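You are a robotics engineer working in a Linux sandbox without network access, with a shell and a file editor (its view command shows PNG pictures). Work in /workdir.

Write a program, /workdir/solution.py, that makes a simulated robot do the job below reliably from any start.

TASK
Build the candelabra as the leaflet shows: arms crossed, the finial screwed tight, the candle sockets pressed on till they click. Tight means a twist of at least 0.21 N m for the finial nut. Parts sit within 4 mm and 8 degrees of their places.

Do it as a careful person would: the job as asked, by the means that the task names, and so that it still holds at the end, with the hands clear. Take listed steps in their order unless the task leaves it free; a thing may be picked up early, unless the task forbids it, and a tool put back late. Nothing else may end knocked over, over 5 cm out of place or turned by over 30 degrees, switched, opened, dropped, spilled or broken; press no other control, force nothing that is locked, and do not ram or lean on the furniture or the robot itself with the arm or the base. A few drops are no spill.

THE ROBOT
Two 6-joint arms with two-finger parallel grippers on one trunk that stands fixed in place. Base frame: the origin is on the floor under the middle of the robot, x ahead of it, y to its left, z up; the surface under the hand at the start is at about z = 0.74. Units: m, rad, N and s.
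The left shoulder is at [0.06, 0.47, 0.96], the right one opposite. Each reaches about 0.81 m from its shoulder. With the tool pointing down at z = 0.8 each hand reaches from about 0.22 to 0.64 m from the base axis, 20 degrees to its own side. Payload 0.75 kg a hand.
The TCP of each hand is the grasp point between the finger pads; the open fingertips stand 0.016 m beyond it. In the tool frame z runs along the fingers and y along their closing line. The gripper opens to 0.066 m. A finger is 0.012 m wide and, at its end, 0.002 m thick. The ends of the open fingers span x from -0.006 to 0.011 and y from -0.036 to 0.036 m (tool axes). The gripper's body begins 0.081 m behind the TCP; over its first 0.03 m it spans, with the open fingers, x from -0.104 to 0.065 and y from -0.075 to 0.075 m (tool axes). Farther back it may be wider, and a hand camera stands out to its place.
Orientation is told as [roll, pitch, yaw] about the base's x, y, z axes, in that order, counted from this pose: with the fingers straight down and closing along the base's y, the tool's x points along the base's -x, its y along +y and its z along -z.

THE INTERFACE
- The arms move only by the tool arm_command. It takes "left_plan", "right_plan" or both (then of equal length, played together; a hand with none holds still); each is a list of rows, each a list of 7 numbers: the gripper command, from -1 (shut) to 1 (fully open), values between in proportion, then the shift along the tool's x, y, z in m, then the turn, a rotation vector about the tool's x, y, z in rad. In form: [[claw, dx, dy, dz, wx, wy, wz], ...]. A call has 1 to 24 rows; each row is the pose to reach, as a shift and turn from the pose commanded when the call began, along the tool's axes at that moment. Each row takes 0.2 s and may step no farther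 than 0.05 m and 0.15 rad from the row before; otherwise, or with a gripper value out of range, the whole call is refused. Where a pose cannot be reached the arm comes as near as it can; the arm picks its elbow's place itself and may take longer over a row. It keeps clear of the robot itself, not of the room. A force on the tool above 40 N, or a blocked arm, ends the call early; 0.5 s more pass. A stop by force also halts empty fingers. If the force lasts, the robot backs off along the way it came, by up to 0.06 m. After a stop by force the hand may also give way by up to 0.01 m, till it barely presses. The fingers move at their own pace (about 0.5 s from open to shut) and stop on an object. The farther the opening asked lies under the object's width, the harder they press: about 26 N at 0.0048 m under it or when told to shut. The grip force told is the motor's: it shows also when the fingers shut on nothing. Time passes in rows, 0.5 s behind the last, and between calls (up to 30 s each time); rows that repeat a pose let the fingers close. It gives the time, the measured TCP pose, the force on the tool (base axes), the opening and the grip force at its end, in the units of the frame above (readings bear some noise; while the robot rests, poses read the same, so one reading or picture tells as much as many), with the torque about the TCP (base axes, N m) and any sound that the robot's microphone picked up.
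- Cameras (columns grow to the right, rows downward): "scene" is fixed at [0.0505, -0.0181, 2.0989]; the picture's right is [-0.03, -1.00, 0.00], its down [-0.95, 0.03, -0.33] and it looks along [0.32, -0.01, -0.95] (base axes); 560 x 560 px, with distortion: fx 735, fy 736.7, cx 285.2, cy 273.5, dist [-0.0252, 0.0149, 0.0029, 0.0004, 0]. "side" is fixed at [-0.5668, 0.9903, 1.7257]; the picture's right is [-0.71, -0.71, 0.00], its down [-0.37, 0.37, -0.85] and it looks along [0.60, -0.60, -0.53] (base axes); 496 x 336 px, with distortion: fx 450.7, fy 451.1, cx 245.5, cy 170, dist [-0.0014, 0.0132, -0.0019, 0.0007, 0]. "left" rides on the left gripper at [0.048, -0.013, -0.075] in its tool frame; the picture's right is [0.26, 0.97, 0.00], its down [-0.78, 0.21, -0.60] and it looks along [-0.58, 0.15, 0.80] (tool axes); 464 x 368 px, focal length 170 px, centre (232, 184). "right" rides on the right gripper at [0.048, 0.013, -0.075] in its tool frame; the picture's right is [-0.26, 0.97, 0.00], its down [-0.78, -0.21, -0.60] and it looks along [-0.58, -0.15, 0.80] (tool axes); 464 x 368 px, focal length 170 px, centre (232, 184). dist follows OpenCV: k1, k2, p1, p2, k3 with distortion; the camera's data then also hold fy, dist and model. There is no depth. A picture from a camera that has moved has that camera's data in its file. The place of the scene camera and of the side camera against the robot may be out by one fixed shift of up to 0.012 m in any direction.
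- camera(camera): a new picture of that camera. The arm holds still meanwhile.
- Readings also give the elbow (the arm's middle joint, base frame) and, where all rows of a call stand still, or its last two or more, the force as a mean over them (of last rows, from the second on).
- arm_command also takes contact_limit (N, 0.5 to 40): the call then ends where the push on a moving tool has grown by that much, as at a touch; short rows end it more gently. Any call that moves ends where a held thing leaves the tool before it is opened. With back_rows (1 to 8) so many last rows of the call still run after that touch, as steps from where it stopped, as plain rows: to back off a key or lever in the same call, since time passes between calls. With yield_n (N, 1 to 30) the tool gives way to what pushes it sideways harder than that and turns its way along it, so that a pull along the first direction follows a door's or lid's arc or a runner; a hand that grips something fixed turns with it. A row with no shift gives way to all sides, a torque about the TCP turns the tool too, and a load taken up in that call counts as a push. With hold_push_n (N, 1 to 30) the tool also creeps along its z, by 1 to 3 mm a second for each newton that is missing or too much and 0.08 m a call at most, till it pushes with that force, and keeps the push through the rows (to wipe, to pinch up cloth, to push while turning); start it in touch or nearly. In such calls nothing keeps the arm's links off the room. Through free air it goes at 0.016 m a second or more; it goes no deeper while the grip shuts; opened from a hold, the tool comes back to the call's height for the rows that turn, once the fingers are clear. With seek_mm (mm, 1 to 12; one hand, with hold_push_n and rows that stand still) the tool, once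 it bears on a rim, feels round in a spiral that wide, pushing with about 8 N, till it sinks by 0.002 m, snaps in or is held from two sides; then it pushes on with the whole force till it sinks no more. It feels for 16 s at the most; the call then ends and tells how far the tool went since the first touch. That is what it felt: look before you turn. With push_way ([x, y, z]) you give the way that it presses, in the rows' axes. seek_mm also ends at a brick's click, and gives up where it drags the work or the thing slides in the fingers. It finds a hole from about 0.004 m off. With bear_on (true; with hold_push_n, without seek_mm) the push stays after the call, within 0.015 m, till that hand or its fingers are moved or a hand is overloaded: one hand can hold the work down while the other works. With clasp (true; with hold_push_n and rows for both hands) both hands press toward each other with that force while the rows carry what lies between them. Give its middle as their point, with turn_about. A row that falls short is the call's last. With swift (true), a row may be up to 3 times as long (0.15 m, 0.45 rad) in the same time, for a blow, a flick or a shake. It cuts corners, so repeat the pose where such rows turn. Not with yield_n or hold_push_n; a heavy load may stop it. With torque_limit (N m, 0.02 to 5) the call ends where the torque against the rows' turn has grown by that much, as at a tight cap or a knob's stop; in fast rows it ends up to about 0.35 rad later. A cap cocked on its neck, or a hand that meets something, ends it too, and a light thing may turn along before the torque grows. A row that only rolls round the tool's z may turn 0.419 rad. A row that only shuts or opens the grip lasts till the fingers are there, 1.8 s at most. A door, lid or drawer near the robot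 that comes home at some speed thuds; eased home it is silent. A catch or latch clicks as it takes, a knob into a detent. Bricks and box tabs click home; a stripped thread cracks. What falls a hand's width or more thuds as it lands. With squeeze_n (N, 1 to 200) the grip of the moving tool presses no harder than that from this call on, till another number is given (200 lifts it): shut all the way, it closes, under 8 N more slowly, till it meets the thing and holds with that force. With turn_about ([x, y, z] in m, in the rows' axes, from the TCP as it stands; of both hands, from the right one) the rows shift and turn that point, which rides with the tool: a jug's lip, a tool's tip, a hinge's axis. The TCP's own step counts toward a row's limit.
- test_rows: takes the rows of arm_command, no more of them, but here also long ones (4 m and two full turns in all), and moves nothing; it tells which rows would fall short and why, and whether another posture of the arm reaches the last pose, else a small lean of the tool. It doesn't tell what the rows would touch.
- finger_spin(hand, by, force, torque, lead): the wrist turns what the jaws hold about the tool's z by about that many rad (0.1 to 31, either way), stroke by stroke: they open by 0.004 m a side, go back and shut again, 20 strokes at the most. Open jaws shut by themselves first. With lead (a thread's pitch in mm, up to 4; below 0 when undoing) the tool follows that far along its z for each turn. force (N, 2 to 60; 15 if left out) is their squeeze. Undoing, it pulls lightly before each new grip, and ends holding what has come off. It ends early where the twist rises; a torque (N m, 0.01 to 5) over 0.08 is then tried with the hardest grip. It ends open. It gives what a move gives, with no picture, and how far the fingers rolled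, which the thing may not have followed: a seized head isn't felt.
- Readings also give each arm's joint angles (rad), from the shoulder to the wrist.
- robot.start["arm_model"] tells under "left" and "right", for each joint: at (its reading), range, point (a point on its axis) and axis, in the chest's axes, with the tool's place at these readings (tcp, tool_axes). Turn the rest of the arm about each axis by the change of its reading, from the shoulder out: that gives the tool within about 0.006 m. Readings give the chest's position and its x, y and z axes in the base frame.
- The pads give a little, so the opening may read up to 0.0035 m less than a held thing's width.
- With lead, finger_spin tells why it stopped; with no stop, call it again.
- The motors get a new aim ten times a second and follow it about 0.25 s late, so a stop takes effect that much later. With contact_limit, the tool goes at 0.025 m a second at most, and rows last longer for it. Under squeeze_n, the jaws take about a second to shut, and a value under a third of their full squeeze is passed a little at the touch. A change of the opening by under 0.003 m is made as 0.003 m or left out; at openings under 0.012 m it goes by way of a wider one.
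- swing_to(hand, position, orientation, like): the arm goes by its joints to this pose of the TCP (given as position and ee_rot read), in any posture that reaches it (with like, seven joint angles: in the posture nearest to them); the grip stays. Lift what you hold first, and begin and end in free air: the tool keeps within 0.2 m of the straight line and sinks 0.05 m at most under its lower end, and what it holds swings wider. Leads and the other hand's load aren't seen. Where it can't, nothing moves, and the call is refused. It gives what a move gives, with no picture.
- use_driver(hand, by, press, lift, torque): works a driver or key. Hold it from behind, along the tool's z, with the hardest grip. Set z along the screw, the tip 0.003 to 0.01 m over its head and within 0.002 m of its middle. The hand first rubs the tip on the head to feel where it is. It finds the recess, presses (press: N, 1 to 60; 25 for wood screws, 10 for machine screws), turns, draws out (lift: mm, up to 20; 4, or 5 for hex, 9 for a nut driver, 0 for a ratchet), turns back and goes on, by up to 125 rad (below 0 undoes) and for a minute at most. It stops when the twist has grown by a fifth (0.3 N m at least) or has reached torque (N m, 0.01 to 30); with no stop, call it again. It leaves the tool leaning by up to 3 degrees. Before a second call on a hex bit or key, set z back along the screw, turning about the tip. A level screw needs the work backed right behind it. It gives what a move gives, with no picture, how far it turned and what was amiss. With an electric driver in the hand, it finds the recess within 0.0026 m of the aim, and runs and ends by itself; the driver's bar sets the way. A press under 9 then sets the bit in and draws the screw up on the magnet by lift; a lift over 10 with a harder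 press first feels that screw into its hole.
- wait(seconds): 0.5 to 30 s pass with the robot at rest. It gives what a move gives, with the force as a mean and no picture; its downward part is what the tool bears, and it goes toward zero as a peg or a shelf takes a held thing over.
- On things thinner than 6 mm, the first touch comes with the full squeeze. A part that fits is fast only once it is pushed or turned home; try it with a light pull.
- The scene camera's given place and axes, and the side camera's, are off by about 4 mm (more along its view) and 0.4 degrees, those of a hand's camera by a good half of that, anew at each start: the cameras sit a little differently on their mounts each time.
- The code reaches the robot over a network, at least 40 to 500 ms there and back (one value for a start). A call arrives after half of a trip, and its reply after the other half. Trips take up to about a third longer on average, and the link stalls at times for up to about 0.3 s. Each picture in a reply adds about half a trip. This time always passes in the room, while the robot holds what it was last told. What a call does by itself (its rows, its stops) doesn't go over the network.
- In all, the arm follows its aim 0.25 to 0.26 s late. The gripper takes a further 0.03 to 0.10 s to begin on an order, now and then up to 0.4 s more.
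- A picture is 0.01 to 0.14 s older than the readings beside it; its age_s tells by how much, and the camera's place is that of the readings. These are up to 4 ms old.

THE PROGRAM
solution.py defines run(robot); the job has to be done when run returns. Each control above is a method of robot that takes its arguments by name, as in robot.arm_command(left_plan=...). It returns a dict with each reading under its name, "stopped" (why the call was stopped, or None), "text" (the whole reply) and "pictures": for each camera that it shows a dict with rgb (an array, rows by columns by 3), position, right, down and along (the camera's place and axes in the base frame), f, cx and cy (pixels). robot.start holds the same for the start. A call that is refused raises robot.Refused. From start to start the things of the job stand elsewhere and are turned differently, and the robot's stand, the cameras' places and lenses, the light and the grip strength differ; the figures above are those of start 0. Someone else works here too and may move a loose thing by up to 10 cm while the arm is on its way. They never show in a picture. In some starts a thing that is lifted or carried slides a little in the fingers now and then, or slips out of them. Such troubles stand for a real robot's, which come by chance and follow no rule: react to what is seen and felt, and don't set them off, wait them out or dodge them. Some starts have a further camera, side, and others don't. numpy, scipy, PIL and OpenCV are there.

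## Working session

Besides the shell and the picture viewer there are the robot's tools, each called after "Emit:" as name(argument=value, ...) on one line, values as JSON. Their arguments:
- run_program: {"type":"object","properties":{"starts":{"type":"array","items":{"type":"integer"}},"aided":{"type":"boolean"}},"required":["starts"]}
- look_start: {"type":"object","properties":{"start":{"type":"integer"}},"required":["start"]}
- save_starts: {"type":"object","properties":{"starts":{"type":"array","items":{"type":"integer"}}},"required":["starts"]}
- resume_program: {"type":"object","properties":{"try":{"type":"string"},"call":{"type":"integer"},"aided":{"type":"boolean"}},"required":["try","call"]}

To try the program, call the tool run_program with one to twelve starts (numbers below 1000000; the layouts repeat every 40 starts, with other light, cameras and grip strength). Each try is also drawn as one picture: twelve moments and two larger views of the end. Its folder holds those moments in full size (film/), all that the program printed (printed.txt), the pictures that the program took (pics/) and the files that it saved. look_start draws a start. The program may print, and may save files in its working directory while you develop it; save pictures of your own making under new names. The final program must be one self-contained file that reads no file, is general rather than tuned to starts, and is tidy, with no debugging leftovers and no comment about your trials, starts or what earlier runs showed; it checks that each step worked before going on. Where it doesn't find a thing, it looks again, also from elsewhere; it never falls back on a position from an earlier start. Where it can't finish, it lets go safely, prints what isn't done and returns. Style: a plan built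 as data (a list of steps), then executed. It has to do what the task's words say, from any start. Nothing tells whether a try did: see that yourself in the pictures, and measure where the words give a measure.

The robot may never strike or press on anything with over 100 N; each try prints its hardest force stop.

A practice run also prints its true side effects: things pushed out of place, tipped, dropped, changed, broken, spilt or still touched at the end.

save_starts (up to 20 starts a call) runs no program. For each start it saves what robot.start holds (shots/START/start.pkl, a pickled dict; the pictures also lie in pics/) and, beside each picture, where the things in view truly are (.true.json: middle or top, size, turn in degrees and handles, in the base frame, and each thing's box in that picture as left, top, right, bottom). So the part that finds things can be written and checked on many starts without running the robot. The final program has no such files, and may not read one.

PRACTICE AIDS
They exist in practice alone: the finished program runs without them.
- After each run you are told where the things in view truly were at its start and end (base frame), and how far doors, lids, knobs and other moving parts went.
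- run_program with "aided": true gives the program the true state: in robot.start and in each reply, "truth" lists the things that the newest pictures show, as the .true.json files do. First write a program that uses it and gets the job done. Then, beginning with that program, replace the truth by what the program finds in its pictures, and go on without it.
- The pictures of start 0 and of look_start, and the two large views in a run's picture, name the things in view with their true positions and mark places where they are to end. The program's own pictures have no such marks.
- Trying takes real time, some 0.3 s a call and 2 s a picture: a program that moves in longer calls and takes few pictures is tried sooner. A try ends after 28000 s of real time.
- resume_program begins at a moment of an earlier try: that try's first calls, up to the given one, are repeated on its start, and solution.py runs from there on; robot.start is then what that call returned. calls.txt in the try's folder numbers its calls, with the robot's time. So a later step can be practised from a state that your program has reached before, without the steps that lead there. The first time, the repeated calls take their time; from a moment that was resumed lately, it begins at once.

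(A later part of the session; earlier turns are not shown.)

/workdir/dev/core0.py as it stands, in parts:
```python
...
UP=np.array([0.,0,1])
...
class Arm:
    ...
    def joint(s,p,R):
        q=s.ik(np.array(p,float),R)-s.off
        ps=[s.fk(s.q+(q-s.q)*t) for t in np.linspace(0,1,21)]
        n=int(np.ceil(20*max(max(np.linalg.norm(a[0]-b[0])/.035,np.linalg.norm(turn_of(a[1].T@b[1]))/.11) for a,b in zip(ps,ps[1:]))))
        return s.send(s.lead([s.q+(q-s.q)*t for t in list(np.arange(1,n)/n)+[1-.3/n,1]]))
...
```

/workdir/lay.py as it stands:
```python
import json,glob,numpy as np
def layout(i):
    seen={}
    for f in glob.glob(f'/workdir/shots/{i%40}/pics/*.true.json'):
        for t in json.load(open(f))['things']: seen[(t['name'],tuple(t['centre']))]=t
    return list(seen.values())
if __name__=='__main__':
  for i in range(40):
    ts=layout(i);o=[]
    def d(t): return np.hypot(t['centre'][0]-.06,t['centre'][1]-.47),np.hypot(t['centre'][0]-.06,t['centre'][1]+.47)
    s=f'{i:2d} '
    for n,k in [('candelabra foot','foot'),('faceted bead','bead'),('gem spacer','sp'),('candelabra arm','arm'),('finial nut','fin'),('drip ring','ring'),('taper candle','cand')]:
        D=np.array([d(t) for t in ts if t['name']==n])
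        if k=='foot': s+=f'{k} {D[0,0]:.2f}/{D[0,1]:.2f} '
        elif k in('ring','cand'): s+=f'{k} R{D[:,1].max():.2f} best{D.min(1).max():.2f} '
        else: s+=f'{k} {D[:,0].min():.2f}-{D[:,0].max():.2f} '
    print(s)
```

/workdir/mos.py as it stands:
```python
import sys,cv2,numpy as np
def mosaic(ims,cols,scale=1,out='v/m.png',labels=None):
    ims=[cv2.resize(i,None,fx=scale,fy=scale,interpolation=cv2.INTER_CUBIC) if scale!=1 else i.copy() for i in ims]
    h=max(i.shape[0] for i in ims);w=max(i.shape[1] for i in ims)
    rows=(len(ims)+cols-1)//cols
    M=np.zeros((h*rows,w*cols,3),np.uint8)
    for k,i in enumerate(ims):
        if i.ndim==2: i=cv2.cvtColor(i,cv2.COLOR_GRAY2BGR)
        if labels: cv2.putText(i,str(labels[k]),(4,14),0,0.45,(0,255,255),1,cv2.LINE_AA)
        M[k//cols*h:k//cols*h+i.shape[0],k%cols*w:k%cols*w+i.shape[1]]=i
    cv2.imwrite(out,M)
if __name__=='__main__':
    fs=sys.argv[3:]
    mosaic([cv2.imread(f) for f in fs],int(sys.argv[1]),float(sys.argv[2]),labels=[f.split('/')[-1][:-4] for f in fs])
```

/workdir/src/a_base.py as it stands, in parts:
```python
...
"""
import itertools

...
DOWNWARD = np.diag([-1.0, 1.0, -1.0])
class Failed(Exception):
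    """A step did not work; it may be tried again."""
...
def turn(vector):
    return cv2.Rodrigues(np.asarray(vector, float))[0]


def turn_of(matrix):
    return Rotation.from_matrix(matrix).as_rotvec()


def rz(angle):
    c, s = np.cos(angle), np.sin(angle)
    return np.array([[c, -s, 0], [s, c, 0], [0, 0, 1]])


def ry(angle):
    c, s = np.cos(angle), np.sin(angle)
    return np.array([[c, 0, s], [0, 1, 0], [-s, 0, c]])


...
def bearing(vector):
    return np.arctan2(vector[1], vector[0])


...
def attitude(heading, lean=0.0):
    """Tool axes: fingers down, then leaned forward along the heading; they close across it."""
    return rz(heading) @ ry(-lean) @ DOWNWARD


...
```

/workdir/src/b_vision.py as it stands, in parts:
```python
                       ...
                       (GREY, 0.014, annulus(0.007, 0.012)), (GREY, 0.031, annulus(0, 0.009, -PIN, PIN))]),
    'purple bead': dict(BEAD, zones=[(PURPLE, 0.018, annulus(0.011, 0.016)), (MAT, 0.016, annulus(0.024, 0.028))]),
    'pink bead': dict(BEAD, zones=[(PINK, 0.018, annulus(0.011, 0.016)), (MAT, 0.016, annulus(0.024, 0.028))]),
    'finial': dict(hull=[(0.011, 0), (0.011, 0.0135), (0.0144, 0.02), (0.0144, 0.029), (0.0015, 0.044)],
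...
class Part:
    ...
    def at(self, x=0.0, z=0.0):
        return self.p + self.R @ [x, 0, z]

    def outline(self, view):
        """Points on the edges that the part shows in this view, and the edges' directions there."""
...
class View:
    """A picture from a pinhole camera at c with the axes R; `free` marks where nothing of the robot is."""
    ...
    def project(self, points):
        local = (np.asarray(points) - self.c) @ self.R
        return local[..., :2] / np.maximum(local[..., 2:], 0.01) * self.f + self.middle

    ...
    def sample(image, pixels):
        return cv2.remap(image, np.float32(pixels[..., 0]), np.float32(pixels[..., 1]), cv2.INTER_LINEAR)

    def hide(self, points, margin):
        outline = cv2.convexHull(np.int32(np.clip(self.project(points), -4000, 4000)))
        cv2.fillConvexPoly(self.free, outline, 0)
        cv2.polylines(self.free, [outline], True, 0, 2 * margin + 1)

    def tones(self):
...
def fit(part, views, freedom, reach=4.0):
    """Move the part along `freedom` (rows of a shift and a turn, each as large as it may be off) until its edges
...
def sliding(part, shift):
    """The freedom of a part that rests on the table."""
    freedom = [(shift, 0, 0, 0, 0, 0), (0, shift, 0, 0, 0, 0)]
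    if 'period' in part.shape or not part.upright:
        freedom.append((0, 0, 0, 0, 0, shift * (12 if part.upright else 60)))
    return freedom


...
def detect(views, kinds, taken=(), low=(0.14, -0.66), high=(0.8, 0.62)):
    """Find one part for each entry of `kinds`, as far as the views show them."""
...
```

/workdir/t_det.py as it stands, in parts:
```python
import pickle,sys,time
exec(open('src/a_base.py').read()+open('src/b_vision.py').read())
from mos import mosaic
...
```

```bash
cd /workdir
cat > src/c_arm.py <<'E'


# ---------------------------------------------------------------- the arms

UPPER_ARM, FOREARM, HAND, BEND = 0.30585, 0.3, 0.19975, 0.196
LOWEST = np.array([-2.6, -1.7, 0.55, -2.9, 0.35, -2.98])
HIGHEST = np.array([2.6, 1.17, 2.95, 2.9, 2.13, 2.98])
WIDEST = 0.066
SHOULDER_JOINT, ROLL_JOINT = np.eye(6)[1], np.eye(6)[5]

# Sections of a finger (z, x from, x to, thickness) and the boxes of the gripper's body (x, y, z ranges).
FINGER = np.array([(-0.078, -0.028, 0.028, 0.027), (-0.05, -0.028, 0.028, 0.027), (-0.01, -0.0135, 0.016, 0.012),
                   (0.016, -0.004, 0.008, 0.002)])
BODY = [((-0.025, 0.025), (-0.077, 0.077), (-0.102, -0.078)), ((0.025, 0.065), (-0.028, 0.028), (-0.095, -0.073)),
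        ((-0.12, -0.04), (-0.026, 0.026), (-0.14, -0.093)), ((-0.04, 0.04), (-0.04, 0.04), (-0.22, -0.102))]


def finger_points(width, side, heights):
    points = []
    for z in heights:
        front, back, thickness = (np.interp(z, FINGER[:, 0], FINGER[:, k]) for k in (1, 2, 3))
        points += [(x, side * (width / 2 + y), z) for x in np.linspace(front, back, 4) for y in (0, thickness)]
    return np.array(points)


@functools.cache
def hand_points(width):
    """Points on the surface of the gripper, in its own axes."""
    points = [finger_points(width, side, (0.016, 0.008, 0, -0.01, -0.022, -0.036, -0.05, -0.064)) for side in (-1, 1)]
    for box in BODY:
        grid = np.array(list(itertools.product(*(np.linspace(a, b, int((b - a) / 0.022) + 2) for a, b in box))))
        points.append(grid[np.isclose(grid[:, :, None], box).any(axis=(1, 2))])
    return np.vstack(points)


class Arm:
    """One arm. `q` holds its joint angles as read, `aim` those last commanded, `p` and `R` its true tool pose."""

    def __init__(self, robot, name):
        self.robot, self.name = robot, name
        self.side = 1 if name == 'left' else -1
        self.shoulder = np.array([0.06, 0.47 * self.side, 0.96])
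        self.error = np.zeros(12)  # of the six joints, then of the camera's place and axes
        self.lag = np.array([[-3, 4, 1, -4, -3, -3], [3, 29, 20, 4, 3, 3]]) / 1000  # while rising, while falling
        self.opening, self.held = WIDEST, None
        self.read(robot.start)
        self.aim = self.q - self.lag.mean(axis=0)
        lens = View(robot.start['pictures'][name])
        self.mount = self.R.T @ (lens.c - self.p), self.R.T @ lens.R
        self.rest = self.inverse(np.array([0.04, 0.73 * self.side, 1.05]), attitude(1.6 * self.side))

    def chain(self, q):
        """Elbow, tool place and tool axes at these joint angles."""
        elbow = self.shoulder + UPPER_ARM * (rz(q[0]) @ ry(q[1] + BEND))[:, 2]
        forearm = rz(q[0]) @ ry(q[1] + q[2])
        R = forearm @ rz(q[3]) @ ry(q[4]) @ rz(q[5])
        return elbow, elbow + FOREARM * forearm[:, 2] + HAND * R[:, 2], R

    def inverse(self, p, R):
        wrist = p - HAND * R[:, 2] - self.shoulder
        cosine = (wrist @ wrist - UPPER_ARM ** 2 - FOREARM ** 2) / (2 * UPPER_ARM * FOREARM)
        fold = np.arccos(np.clip(cosine, -1, 1))
        pitch = np.arctan2(np.hypot(*wrist[:2]), wrist[2]) - np.arctan2(FOREARM * np.sin(fold),
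                                                                        UPPER_ARM + FOREARM * np.cos(fold))
        M = (rz(bearing(wrist)) @ ry(pitch + fold)).T @ R
        return np.array([bearing(wrist), pitch - BEND, fold + BEND, bearing(M[:, 2]),
                         np.arccos(np.clip(M[2, 2], -1, 1)), np.arctan2(M[2, 1], -M[2, 0])])

    def pose(self, q):
        return self.chain(q + self.error[:6])[1:]

    def joints(self, p, R, slack=0.0):
        """The joint angles for a tool pose, or None if it is out of reach."""
        q = self.inverse(p, R) - self.error[:6]
        return q if np.all(q > LOWEST - slack) and np.all(q < HIGHEST + slack) else None

    def camera(self, q):
        p, R = self.pose(q)
        return p + R @ (self.mount[0] + self.error[6:9]), R @ turn(self.error[9:]) @ self.mount[1]

    def read(self, reply):
        self.reply, self.width = reply, reply[self.name + '_gripper_width']
        axes = Rotation.from_euler('xyz', reply[self.name + '_ee_rot']).as_matrix() @ DOWNWARD
        self.q = self.inverse(np.array(reply[self.name + '_position']), axes)
        self.p, self.R = self.pose(self.q)

    def look(self):
        view = View(self.robot.camera(camera=self.name)['pictures'][self.name])
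        view.arm, view.q = self, self.q
        view.c, view.R = self.camera(self.q)
        for side in (-1, 1):
            view.hide(self.p + finger_points(self.width, side, (0.016, -0.01, -0.05)) @ self.R.T, 3)
        return view

    def rows_between(self, a, b):
        (_, p, R), (_, goal, axes) = self.chain(a), self.chain(b)
        if np.allclose(a[:5], b[:5]):
            return int(abs(b[5] - a[5]) / 0.4) + 1
        return int(max(np.linalg.norm(goal - p) / 0.044, np.linalg.norm(turn_of(R.T @ axes)) / 0.135)) + 1

    def send(self, aims, **options):
        """Command these joint angles one after the other."""
        steps = []
        for a, b in zip([self.aim, *aims], aims):
            count = self.rows_between(a, b)
            steps += [a + (b - a) * (k + 1) / count for k in range(count)]
        claw = float(np.clip(2 * self.opening / WIDEST - 1, -1, 1))
        for first in range(0, len(steps), 24):
            _, p0, R0 = self.chain(self.aim)
            rows = [[claw, *(R0.T @ (p - p0)).round(7).tolist(), *turn_of(R0.T @ R).round(7).tolist()]
                    for _, p, R in map(self.chain, steps[first:first + 24])]
            self.read(self.robot.arm_command(**{self.name + '_plan': rows}, **options))
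            self.aim = steps[first + len(rows) - 1]
            if self.reply['stopped']:
                self.aim = self.q - self.lag.mean(axis=0) * ('measured one' not in self.reply['text'])
                raise Failed(f'the {self.name} arm stopped: {self.reply["stopped"]}')

    def follow(self, path):
        """Pass through these joint angles; each command leads by the lag that friction gives the joint."""
        aims, lag = [], self.q - self.aim
        for before, q in zip([self.q, *path], path):
            lag = np.where(q - before > 3e-4, self.lag[0], np.where(q - before < -3e-4, self.lag[1], lag))
            aims.append(q - lag)
        self.send(aims)

    def straight(self, p, R, step=0.03):
        """The joint angles along the straight line to a tool pose; it ends with a short step."""
        shift, twist = p - self.p, turn_of(self.R.T @ R)
        count = int(max(np.linalg.norm(shift) / step, np.linalg.norm(twist) / (3.5 * step))) + 1
        path = [self.joints(self.p + shift * t, self.R @ turn(twist * t), 0.06)
                for t in np.r_[1:count, count - 0.3, count] / count]
        if any(q is None for q in path) or np.abs(np.diff([self.q, *path], axis=0)).max() > 1:
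            raise Failed(f'the {self.name} arm cannot go straight there')
        return path

    def line(self, p, R=None, step=0.03):
        self.follow(self.straight(p, self.R if R is None else R, step))

    def settle(self, p, R, tolerance=0.001):
        """Take up what friction has left of the way to a tool pose."""
        goal = self.straight(p, R)[-1]
        for _ in range(3):
            if np.linalg.norm(self.p - p) < tolerance:
                break
            left, lag = goal - self.q, self.q - self.aim
            lag = np.where(left > 0, np.minimum(self.lag[0], lag), np.maximum(self.lag[1], lag))
            self.send([np.where(abs(left) > np.array([1, 1.5, 2, 3, 3, 6]) / 1000, goal - lag, self.aim)])

    def grip(self, opening, squeeze=200):
        self.opening = opening
        self.send([self.aim], squeeze_n=squeeze)

    def reset(self):
        """Go to rest by the robot's own means, so that the commanded pose is known exactly."""
        _, p, R = self.chain(self.rest)
        angles = Rotation.from_matrix(R @ DOWNWARD).as_euler('xyz')
        like = np.insert(self.rest * [-self.side, 1, 1, -self.side, 1, -self.side], 2, 0)
        self.read(self.robot.swing_to(hand=self.name, position=p.tolist(), orientation=angles.tolist(),
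                                      like=like.tolist()))
        self.aim = self.rest
E
sed -i 's/^import itertools/import copy\nimport functools\nimport itertools/' src/a_base.py
cat > off.py <<'E'
# offline helpers
import pickle,sys,time,glob
exec(''.join(open(f).read() for f in sorted(glob.glob('/workdir/src/[a-z]_*.py'))))
from mos import mosaic
from lay import layout
np.set_printoptions(precision=4,suppress=True,linewidth=200)
ALL=['foot','rack','arm','arm','purple bead','purple bead','pink bead','finial','spacer']+['ring']*4+['socket']*4
class Fake:
    Refused=RuntimeError
    def __init__(s,n): s.start=pickle.load(open(f'/workdir/shots/{n%40}/start.pkl','rb'))
def old_view(arm,v):
    w=View(dict(f=v['f'],cx=232.,cy=184.,position=v['c'],right=v['R'][:,0],down=v['R'][:,1],along=v['R'][:,2],rgb=v['rgb']))
    w.arm,w.q=arm,v.get('q2',v['q']);w.c,w.R=arm.camera(w.q);p,R=arm.pose(w.q)
    for side in(-1,1): w.hide(p+finger_points(v['width'],side,(0.016,-0.01,-0.05))@R.T,3)
    return w
def draw(view,parts,scale=2,label=True,gamma=1):
    im=cv2.resize(np.uint8(255*np.clip(view.rgb[...,::-1]*(.6+.4*view.free[...,None])/255,0,1)**gamma),None,fx=scale,fy=scale,interpolation=cv2.INTER_CUBIC)
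    for p in parts:
        u=view.project(p.outline(view)[0])
        for a in u:
            if abs(a).max()<2000: cv2.circle(im,tuple(np.int32(((a+.5)*scale-.5)*8)),4,(0,0,255),-1,cv2.LINE_AA,3)
        a=view.project(p.p)*scale
        if label and abs(a).max()<3000: cv2.putText(im,'%s %.2f'%(p.kind[:3],getattr(p,'score',0)),(int(a[0])+10,int(a[1])-12),0,.4,(0,255,255),1,cv2.LINE_AA)
    return im
E
cat > t.py <<'E'
exec(open('off.py').read())
r=Fake(5);A={n:Arm(r,n) for n in('left','right')}
L=pickle.load(open('runs/009_start5/log.pkl','rb'))
sc=View(L[0]['p']);parts=detect([sc],ALL)
vs=[old_view(A[v['h']],v) for v in L[1:]]
print(len(hand_points(.04)))
mosaic([draw(vs[k],parts,1) for k in (0,1,3,8,9,11)],3)
E
python t.py
```

```text
454
```

View /workdir/v/m.png

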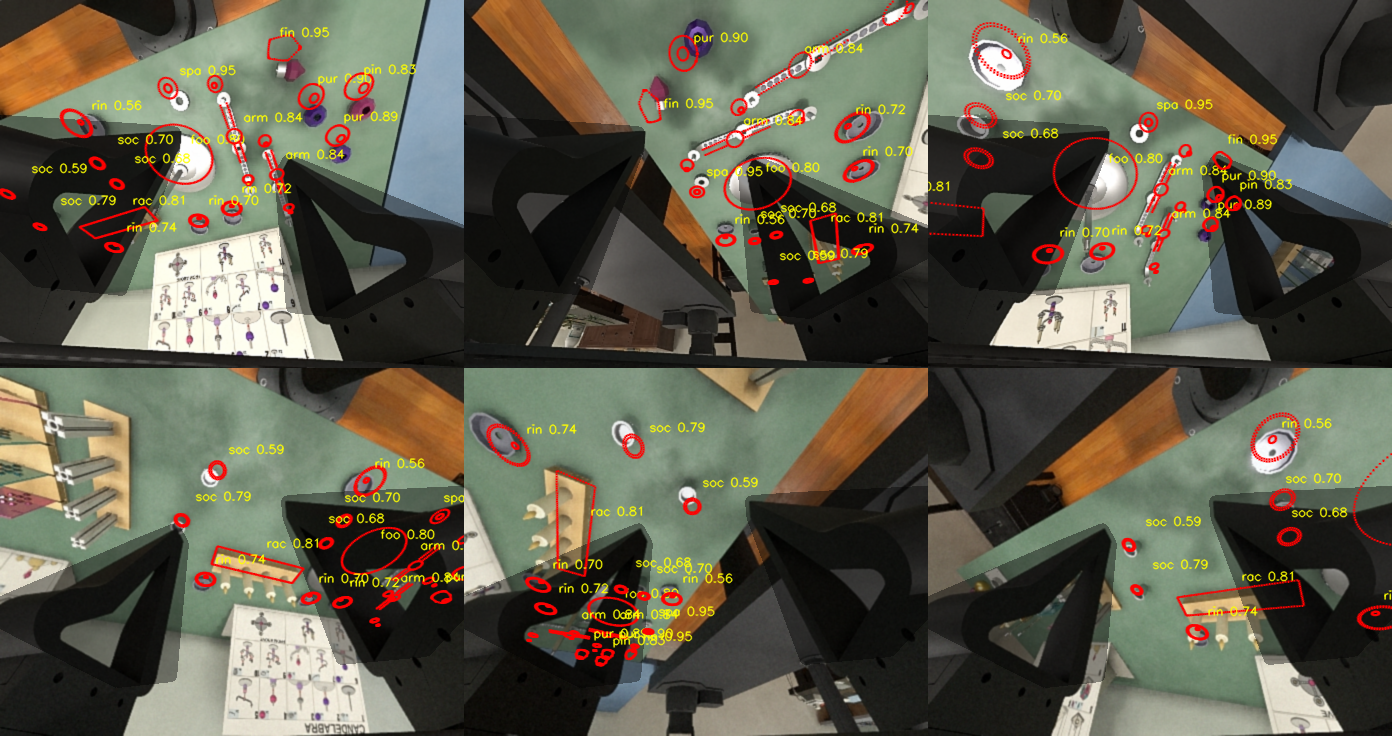

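```bash
cd /workdir; python - <<'E'
import re
s=open('src/b_vision.py').read()
s=s.replace('''    def hide(self, points, margin):
        outline = cv2.convexHull(np.int32(np.clip(self.project(points), -4000, 4000)))
        cv2.fillConvexPoly(self.free, outline, 0)
        cv2.polylines(self.free, [outline], True, 0, 2 * margin + 1)
''','''    def region(self, points):
        """The pixels within the outline of these points."""
        outline = cv2.convexHull(np.int32(np.clip(self.project(points), -4000, 4000)))
        return cv2.fillConvexPoly(np.zeros(self.free.shape, np.uint8), outline, 1)

    def hide_fingers(self, fingers):
        near = cv2.dilate(sum(map(self.region, fingers)), np.ones((25, 25)))
        light = self.rgb.max(axis=2)
        dark = np.uint8(near * (light < max(0.42 * np.median(light[near == 0]), 1.6 * np.median(light[near > 0]))))
        dark = cv2.morphologyEx(dark, cv2.MORPH_OPEN, np.ones((3, 3)))
        self.free[cv2.dilate(dark, np.ones((5, 5))) > 0] = 0
''')
open('src/b_vision.py','w').write(s)
s=open('src/c_arm.py').read()
s=s.replace('''        view.arm, view.q = self, self.q
        view.c, view.R = self.camera(self.q)
        for side in (-1, 1):
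            view.hide(self.p + finger_points(self.width, side, (0.016, -0.01, -0.05)) @ self.R.T, 3)
''','''        view.eye, view.q = self, self.q
        view.c, view.R = self.camera(self.q)
        view.hide_fingers([self.p + finger_points(self.width, side, (0.016, -0.06)) @ self.R.T for side in (-1, 1)])
''')
s=s.replace('''    """One arm. `q` holds its joint angles as read, `aim` those last commanded, `p` and `R` its true tool pose."""
''','''    """One arm. `q` holds its joint angles as read, `aim` those last commanded, `p` and `R` its true tool pose."""
    SPREAD = np.array([0.01] * 3 + [0.05] * 3 + [0.003] * 3 + [0.004] * 3)
''')
s+='''

class Overhead:
    """The scene camera."""
    SPREAD = np.array([0.01] * 3 + [0.008] * 3)

    def __init__(self, robot):
        self.robot, self.error = robot, np.zeros(6)
        self.given = View(robot.start['pictures']['scene'])

    def camera(self, _):
        return self.given.c + self.error[:3], turn(self.error[3:]) @ self.given.R

    def look(self):
        view = View(self.robot.camera(camera='scene')['pictures']['scene'])
        view.eye, view.q = self, None
        view.c, view.R = self.camera(None)
        return view


# ---------------------------------------------------------------- calibration

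def in_sight(part, view):
    """Whether the view shows the part near enough, from above and clear of the fingers."""
    ray = part.at(0, 0.015) - view.c
    distance = np.linalg.norm(ray)
    return (distance / view.f < 0.0024 and -ray[2] > 0.55 * distance
            and view.sample(view.free, view.project(part.outline(view)[0])[None]).mean() > 0.8)


def align(view, parts):
    """Turn an uncalibrated view until the parts lie on what it shows."""
    colours = cv2.GaussianBlur(view.colours() * view.free[..., None], (0, 0), 1.2)
    turns = Rotation.from_rotvec(list(itertools.product(np.arange(-0.14, 0.141, 0.0175), repeat=3))).as_matrix()
    u, v = np.random.default_rng(0).uniform(-0.12, 0.12, (2, 60000))
    merit = 0
    for part in parts:
        if np.linalg.norm(part.p - view.c) < 0.45 and part.upright:
            score = 1
            for tone, height, region in part.shape['zones']:
                inside = np.flatnonzero(region(u, v))[:16]
                local = (part.p + np.c_[u[inside], v[inside], 0 * inside + height] @ part.R.T - view.c) @ view.R @ turns
                pixels = local[..., :2] / np.maximum(local[..., 2:], 0.01) * view.f + view.middle
                score = score * view.sample(colours[..., tone], pixels).mean(axis=1)
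            merit = merit + score
    view.R = view.R @ turns[np.argmax(merit)]


def sightings(view, parts, reach):
    """(view, part, height, pixel) for each part that the view shows well: where its middle lies in the picture."""
    found = []
    for part in parts:
        if part.kind != 'rack' and part.upright and in_sight(part, view):
            twin = copy.copy(part)
            if fit(twin, [view], sliding(twin, reach / 1.8 * np.linalg.norm(part.p - view.c) / view.f), reach) > 0.5:
                height = twin.outline(view)[0][:, 2].mean() - twin.p[2]
                found.append((view, part, height, view.project(twin.at(0, height))))
    return found


def calibrate(eyes, views, sights):
    """Adjust the errors of arms and cameras, and the parts' places, until all sightings agree."""
    parts = list({id(part): part for _, part, _, _ in sights}.values())
    places = np.array([part.p for part in parts])
    index = np.array([parts.index(part) for _, part, _, _ in sights])
    rows = np.array([views.index(view) for view, _, _, _ in sights])
    lifted = places[index] + np.outer([height for _, _, height, _ in sights], UP)
    pixels = np.array([(pixel - view.middle) / view.f for view, _, _, pixel in sights])
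    focal = np.array([[view.f] for view, _, _, _ in sights])
    cuts = np.cumsum([len(eye.error) for eye in eyes])

    def misfit(x):
        *errors, shifts = np.split(x, cuts)
        for eye, error in zip(eyes, errors):
            eye.error = error * eye.SPREAD
        for view in views:
            view.c, view.R = view.eye.camera(view.q)
        shifts = np.c_[shifts.reshape(-1, 2), np.zeros(len(parts))] * 0.02
        for part, place in zip(parts, places + shifts):
            part.p = place
        local = np.einsum('ni,nij->nj', lifted + shifts[index] - np.array([view.c for view in views])[rows],
                          np.array([view.R for view in views])[rows])
        return np.r_[((local[:, :2] / local[:, 2:] - pixels) * focal / 0.45).ravel(), x]

    x = np.r_[np.concatenate([eye.error / eye.SPREAD for eye in eyes]), np.zeros(2 * len(parts))]
    for scale in (6.0, 2.0):
        x = least_squares(misfit, x, loss='cauchy', f_scale=scale, max_nfev=15).x
    return np.linalg.norm(misfit(x)[:2 * len(sights)].reshape(-1, 2), axis=1) * 0.45
'''
open('src/c_arm.py','w').write(s)
s=open('off.py').read()
s=s.replace('''w.arm,w.q=arm''','w.eye,w.q=arm').replace('''    for side in(-1,1): w.hide(p+finger_points(v['width'],side,(0.016,-0.01,-0.05))@R.T,3)''','''    w.hide_fingers([p+finger_points(v['width'],side,(0.016,-0.06))@R.T for side in(-1,1)])''')
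open('off.py','w').write(s)
E
cat > t_cal.py <<'E'
exec(open('off.py').read())
NAME={'foot':'candelabra foot','arm':'candelabra arm','ring':'drip ring','spacer':'gem spacer','finial':'finial nut','purple bead':'faceted bead','pink bead':'faceted bead'}
def cal(n,verbose=True):
    r=Fake(n);A={k:Arm(r,k) for k in('left','right')};O=Overhead(r)
    L=pickle.load(open(f'runs/009_start{n}/log.pkl','rb'))
    sc=View(L[0]['p']);sc.eye,sc.q=O,None;parts=detect([sc],ALL)
    vs=[old_view(A[v['h']],v) for v in L[1:]];t=time.time()
    for v in vs: align(v,parts)
    if verbose: print('align',time.time()-t)
    for reach in (6,3):
        S=[s for v in [sc]+vs for s in sightings(v,parts,reach if v is not sc else 2.5)]
        e=calibrate([*A.values(),O],[sc]+vs,S)
        if verbose: print(n,len(S),[sum(s[0] is v for s in S) for v in [sc]+vs],'med',np.median(e).round(2),'out',(e>1.5).sum(),time.time()-t)
    if verbose:
      for a in A.values(): print('  ',np.degrees(a.error[:6]).round(2),(a.error[6:9]*1e3).round(1),np.degrees(a.error[9:]).round(2))
      print('  ',(O.error*1e3).round(1))
      o=''
      for p in parts:
        ts=[t for t in L[0]['truth'] if t['name']==NAME.get(p.kind)]
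        if ts and p.upright:
            d=min((p.p[:2]-t['centre'][:2] for t in ts),key=np.linalg.norm);o+=' %s(%.1f %.1f)'%(p.kind[:3],*d*1e3)
      print(o)
    return A,O,sc,vs,parts,S,e
if __name__=='__main__':
  for n in (0,5,11,39):
    A,O,sc,vs,parts,S,e=cal(n)
  mosaic([draw(vs[k],[s[1] for s in S if s[0] is vs[k]],1,False) for k in (0,1,3,8,9,11)],3)
E
python t_cal.py
```

```text
align 1.5326621532440186
0 81 [15, 4, 3, 5, 4, 2, 3, 2, 3, 6, 5, 5, 4, 6, 4, 4, 6] med 0.32 out 6 2.544691801071167
0 81 [15, 4, 3, 6, 4, 2, 3, 2, 3, 6, 5, 5, 4, 5, 4, 4, 6] med 0.28 out 4 3.3940601348876953
   [ 0.03 -0.06 -0.18 -1.66 -1.31  0.56] [2.4 1.2 0.2] [ 0.21 -0.06 -0.  ]
   [-0.06 -0.17  0.49 -0.94 -0.56 -1.46] [4.9 1.  0.6] [ 0.1   0.02 -0.01]
   [ 3.1 -0.9  2.7 -0.6  4.4 -5.4]
 foo(3.4 -2.7) arm(3.1 -3.7) arm(2.5 -4.5) pur(1.8 -4.9) pur(2.5 -2.8) pin(3.0 -5.3) spa(3.4 -5.0) rin(2.0 -3.4) rin(1.9 -5.2) rin(0.2 -4.9) rin(0.2 -4.1)
align 1.4937403202056885
5 69 [15, 5, 5, 5, 2, 5, 5, 2, 4, 1, 3, 2, 2, 2, 4, 2, 5] med 0.25 out 2 2.6084165573120117
5 71 [15, 6, 4, 5, 3, 5, 5, 2, 5, 1, 3, 2, 2, 2, 4, 2, 5] med 0.24 out 2 3.5191640853881836
   [ 1.77 -0.38  0.23 -4.05  2.63 -0.38] [ 0.1 -1.5 -1.7] [0.06 0.05 0.  ]
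   [-0.25 -0.03 -0.33  1.54  1.61 -0.95] [-0.3 -0.7 -1.5] [ 0.01 -0.05 -0.  ]
   [ 4.7 -6.3  0.5  2.4  2.3 13.9]
 foo(-6.7 2.9) arm(-9.5 0.7) arm(-8.5 0.4) pur(-9.4 -0.8) pur(-10.0 0.1) pin(-10.2 -0.8) spa(-7.8 -0.6) rin(-5.9 5.4) rin(-9.0 1.5) rin(-8.7 2.7) rin(-6.2 0.2)
align 1.3537328243255615
11 59 [3, 3, 3, 2, 3, 6, 6, 3, 4, 3, 4, 3, 4, 4, 3, 1, 4] med 0.23 out 1 2.683198928833008
11 59 [5, 3, 3, 2, 3, 4, 6, 3, 4, 3, 4, 3, 4, 4, 3, 1, 4] med 0.2 out 1 3.408536672592163
   [-0.63  0.02 -0.08  2.36  2.02 -2.39] [2.8 5.  0.6] [-0.14  0.07 -0.03]
   [-0.04 -0.67  0.21  0.27  1.43  0.69] [-0.6  0.8  1.6] [-0.12  0.05 -0.  ]
   [ 4.  -2.  18.6 -1.4 -3.1 -4.6]
 foo(-2.9 0.5) arm(-6.4 2.3) arm(-4.8 2.7) pur(-7.1 2.1) pur(-7.7 2.3) pin(-5.9 2.7) spa(-8.5 2.7) rin(-5.0 2.1) rin(-5.2 3.6) rin(-4.8 2.7) rin(-4.6 1.6)
align 1.8042645454406738
39 82 [15, 6, 4, 4, 6, 4, 3, 4, 5, 4, 4, 4, 5, 4, 3, 3, 4] med 0.38 out 8 3.094529390335083
39 81 [15, 6, 4, 4, 6, 4, 3, 3, 5, 4, 4, 4, 5, 4, 3, 3, 4] med 0.38 out 4 4.0509748458862305
   [ 1.25  0.12 -0.06 -2.7   1.38 -0.13] [-0.8 -1.   1.9] [ 0.18 -0.02  0.  ]
   [-0.79 -0.2  -0.53  2.73  0.55  1.84] [-1.9 -1.6  2. ] [-0.02 -0.14  0.02]
   [ 4.6 -1.5 -8.5  0.2 -2.5  6.8]
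 foo(-1.3 2.2) arm(-5.4 1.0) arm(-1.3 3.0) pur(-3.3 1.6) pur(-5.4 1.2) pin(-2.5 1.4) spa(-6.1 3.0) rin(-1.9 1.5) rin(-2.1 1.1) rin(0.3 2.9) rin(-1.3 1.9)
```

```bash
cd /workdir; cat > t.py <<'E'
exec(open('t_cal.py').read().split("if __name__")[0])
src=open('src/c_arm.py').read()
exec(src[src.index('def calibrate'):].replace('def calibrate','def calibrate2').replace('* 0.02','* spread[:,None]').replace('sights):','sights,spreadof):',1).replace("    places =","    spread=np.array([spreadof(p) for p in parts])\n    places ="))
for n in (0,5,11,39):
    A,O,sc,vs,parts,S,e=cal(n,False)
    L=pickle.load(open(f'runs/009_start{n}/log.pkl','rb'))
    for p in parts:
        ts=[t for t in L[0]['truth'] if t['name']==NAME.get(p.kind)];p.known=False
        if ts and p.upright:
            d=min((p.p[:2]-t['centre'][:2] for t in ts),key=np.linalg.norm);p.p=p.p-np.r_[d,0];p.known=True
    Arm.SPREAD[:3]=.03
    e2=calibrate2([*A.values(),O],[sc]+vs,S,lambda p:.0004 if p.known else .02)
    Arm.SPREAD[:3]=.01
    print(n,np.median(e).round(2),np.median(e2).round(2),(e2>1.5).sum())
    for a in A.values(): print('  ',np.degrees(a.error[:6]).round(2),(a.error[6:9]*1e3).round(1),np.degrees(a.error[9:]).round(2))
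    print('  ',(O.error*1e3).round(1))
    for k in set(p.kind for p in parts):
        # along-view residual in mm of height
        o=[]
        for v,p,h,px in S:
            if p.kind==k and v is not sc:
                d=v.project(p.at(0,h+.001))-v.project(p.at(0,h));r=px-v.project(p.at(0,h))
                if np.linalg.norm(r)<2: o.append((r@d,d@d))
        if o: o=np.array(o);print('   ',k,len(o),'dh %.2f'%(o[:,0].sum()/o[:,1].sum()),end=';')
    print()
E
python t.py
```

```text
0 0.28 0.36 5
   [ 0.34 -0.59  0.7  -1.83 -1.44  0.52] [ 3.7  0.6 -0.5] [ 0.08 -0.21 -0.  ]
   [ 0.37 -0.03  0.22 -0.98 -0.53 -1.35] [4.9 1.3 0.6] [ 0.11  0.03 -0.01]
   [ 1.5  0.8  4.3 -0.7  4.7  0.6]
    socket 21 dh -0.95;    purple bead 7 dh -0.47;    foot 3 dh 3.69;    arm 11 dh 0.87;    spacer 5 dh -0.12;    ring 16 dh 0.03;    pink bead 2 dh -1.14;
5 0.24 0.37 4
   [ 1.91  0.29 -1.1  -3.57  2.95  0.04] [ 0.5  0.  -1. ] [ 0.29  0.04 -0.  ]
   [-0.84 -0.07 -0.54  1.49  1.61 -0.9 ] [-0.2 -0.3 -0.9] [ 0.04 -0.03 -0.  ]
   [ 5.5 -7.1  5.6  2.3 -2.   5.9]
    socket 20 dh -0.52;    purple bead 7 dh 0.05;    foot 1 dh 1.89;    arm 9 dh -0.80;    spacer 7 dh 0.04;    ring 7 dh 0.90;    pink bead 3 dh -0.34;
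11 0.2 0.47 0
   [-0.68  0.81 -1.37  2.64  2.38 -2.22] [1.6 6.1 0.8] [ 0.08  0.25 -0.03]
   [-0.43 -0.47 -0.17  0.11  1.47  0.56] [-0.7  1.1  2.7] [-0.03  0.04 -0.  ]
   [ 5.6 -3.4 18.3 -1.9 -5.5 -2.8]
    socket 17 dh -0.21;    purple bead 6 dh -0.45;    foot 1 dh 4.04;    arm 5 dh 0.02;    ring 17 dh 0.29;    pink bead 8 dh -0.58;
39 0.38 0.46 5
   [ 1.15  0.33 -0.65 -2.53  1.53  0.06] [-1.2 -0.4  2.4] [0.28 0.04 0.  ]
   [-1.1  -0.28 -0.37  2.75  0.59  1.78] [-2.  -1.7  1.6] [-0.02 -0.11  0.02]
   [ 5.9 -1.9 -6.9 -0.1 -4.6  0.2]
    socket 22 dh -0.51;    purple bead 8 dh -0.32;    foot 3 dh 2.72;    arm 4 dh -0.05;    ring 19 dh 0.39;    pink bead 8 dh -0.14;
```

```bash
cd /workdir; sed -i 's/SPREAD = np.array(\[0.01\] \* 3 + \[0.05\]/SPREAD = np.array([0.02, 0.01, 0.01] + [0.05]/' src/c_arm.py; cat > t.py <<'E'
import pickle,cv2,numpy as np
from mos import mosaic
ims=[];lab=[]
for r in ('008','013','016','017','020','021','026','027'):
    try: L=pickle.load(open(f'runs/{r}_start0/log.pkl','rb'))
    except Exception as e: print(r,e);continue
    print(r,len(L),[(v['h'][0],np.round(v['tcp'],3).tolist(),round(float(np.arccos(-v['tR'][2,2])),2)) for v in L][:8])
    for k in {'008':(0,3),'013':(0,1),'016':(0,),'017':(0,),'020':(0,1),'026':(0,1),'027':(0,1)}.get(r,()):
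        if k<len(L): ims.append(L[k]['rgb'][40:300,70:400,::-1].copy());lab.append(f'{r}/{k}')
mosaic(ims,4,1.2,labels=lab)
E
python t.py
```

```text
008 7 [('l', [0.476, -0.027, 0.867], 0.6), ('l', [0.473, -0.019, 0.868], 0.54), ('l', [0.576, 0.239, 0.758], 0.41), ('l', [0.575, 0.243, 0.953], 0.4), ('l', [0.444, 0.03, 0.931], 0.39), ('l', [0.442, 0.031, 0.931], 0.39), ('l', [0.444, 0.031, 0.857], 0.39)]
013 7 [('l', [0.377, 0.008, 0.933], 0.0), ('l', [0.378, 0.008, 0.935], 0.01), ('l', [0.382, 0.011, 0.929], 0.01), ('l', [0.379, 0.009, 0.927], 0.01), ('l', [0.376, 0.008, 0.924], 0.01), ('l', [0.377, 0.007, 0.932], 0.01), ('l', [0.376, 0.011, 0.924], 0.01)]
016 4 [('l', [0.378, 0.277, 0.78], 0.73), ('l', [0.382, 0.275, 0.975], 0.01), ('l', [0.372, 0.007, 0.949], 0.01), ('l', [0.369, 0.008, 0.928], 0.05)]
017 6 [('l', [0.37, 0.004, 0.915], 0.06), ('l', [0.376, 0.009, 0.903], 0.05), ('l', [0.378, 0.011, 0.906], 0.06), ('l', [0.378, 0.011, 0.906], 0.06), ('l', [0.378, 0.011, 0.905], 0.06), ('l', [0.377, 0.011, 0.904], 0.06)]
020 8 [('r', [0.421, -0.22, 0.952], 0.01), ('r', [0.414, -0.07, 0.952], 0.02), ('r', [0.42, -0.068, 0.914], 0.01), ('r', [0.417, -0.068, 0.913], 0.01), ('r', [0.419, -0.073, 0.911], 0.02), ('r', [0.419, -0.073, 0.961], 0.01), ('r', [0.304, -0.235, 0.813], 0.0), ('r', [0.307, -0.232, 0.973], 0.01)]
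021 5 [('r', [0.414, -0.069, 0.975], 0.01), ('r', [0.416, -0.068, 0.93], 0.01), ('r', [0.422, -0.068, 0.91], 0.04), ('r', [0.434, -0.061, 0.889], 0.12), ('r', [0.426, -0.066, 0.923], 0.04)]
026 4 [('r', [0.385, -0.083, 0.962], 0.08), ('r', [0.307, -0.235, 0.765], 0.01), ('r', [0.308, -0.235, 0.765], 0.01), ('r', [0.386, -0.08, 0.964], 0.02)]
027 13 [('r', [0.386, -0.08, 0.963], 0.02), ('r', [0.388, -0.08, 0.949], 0.01), ('r', [0.388, -0.08, 0.947], 0.0), ('r', [0.388, -0.08, 0.947], 0.0), ('r', [0.389, -0.079, 0.947], 0.01), ('r', [0.389, -0.079, 0.946], 0.01), ('r', [0.389, -0.079, 0.946], 0.02), ('r', [0.39, -0.079, 0.945], 0.03)]
```

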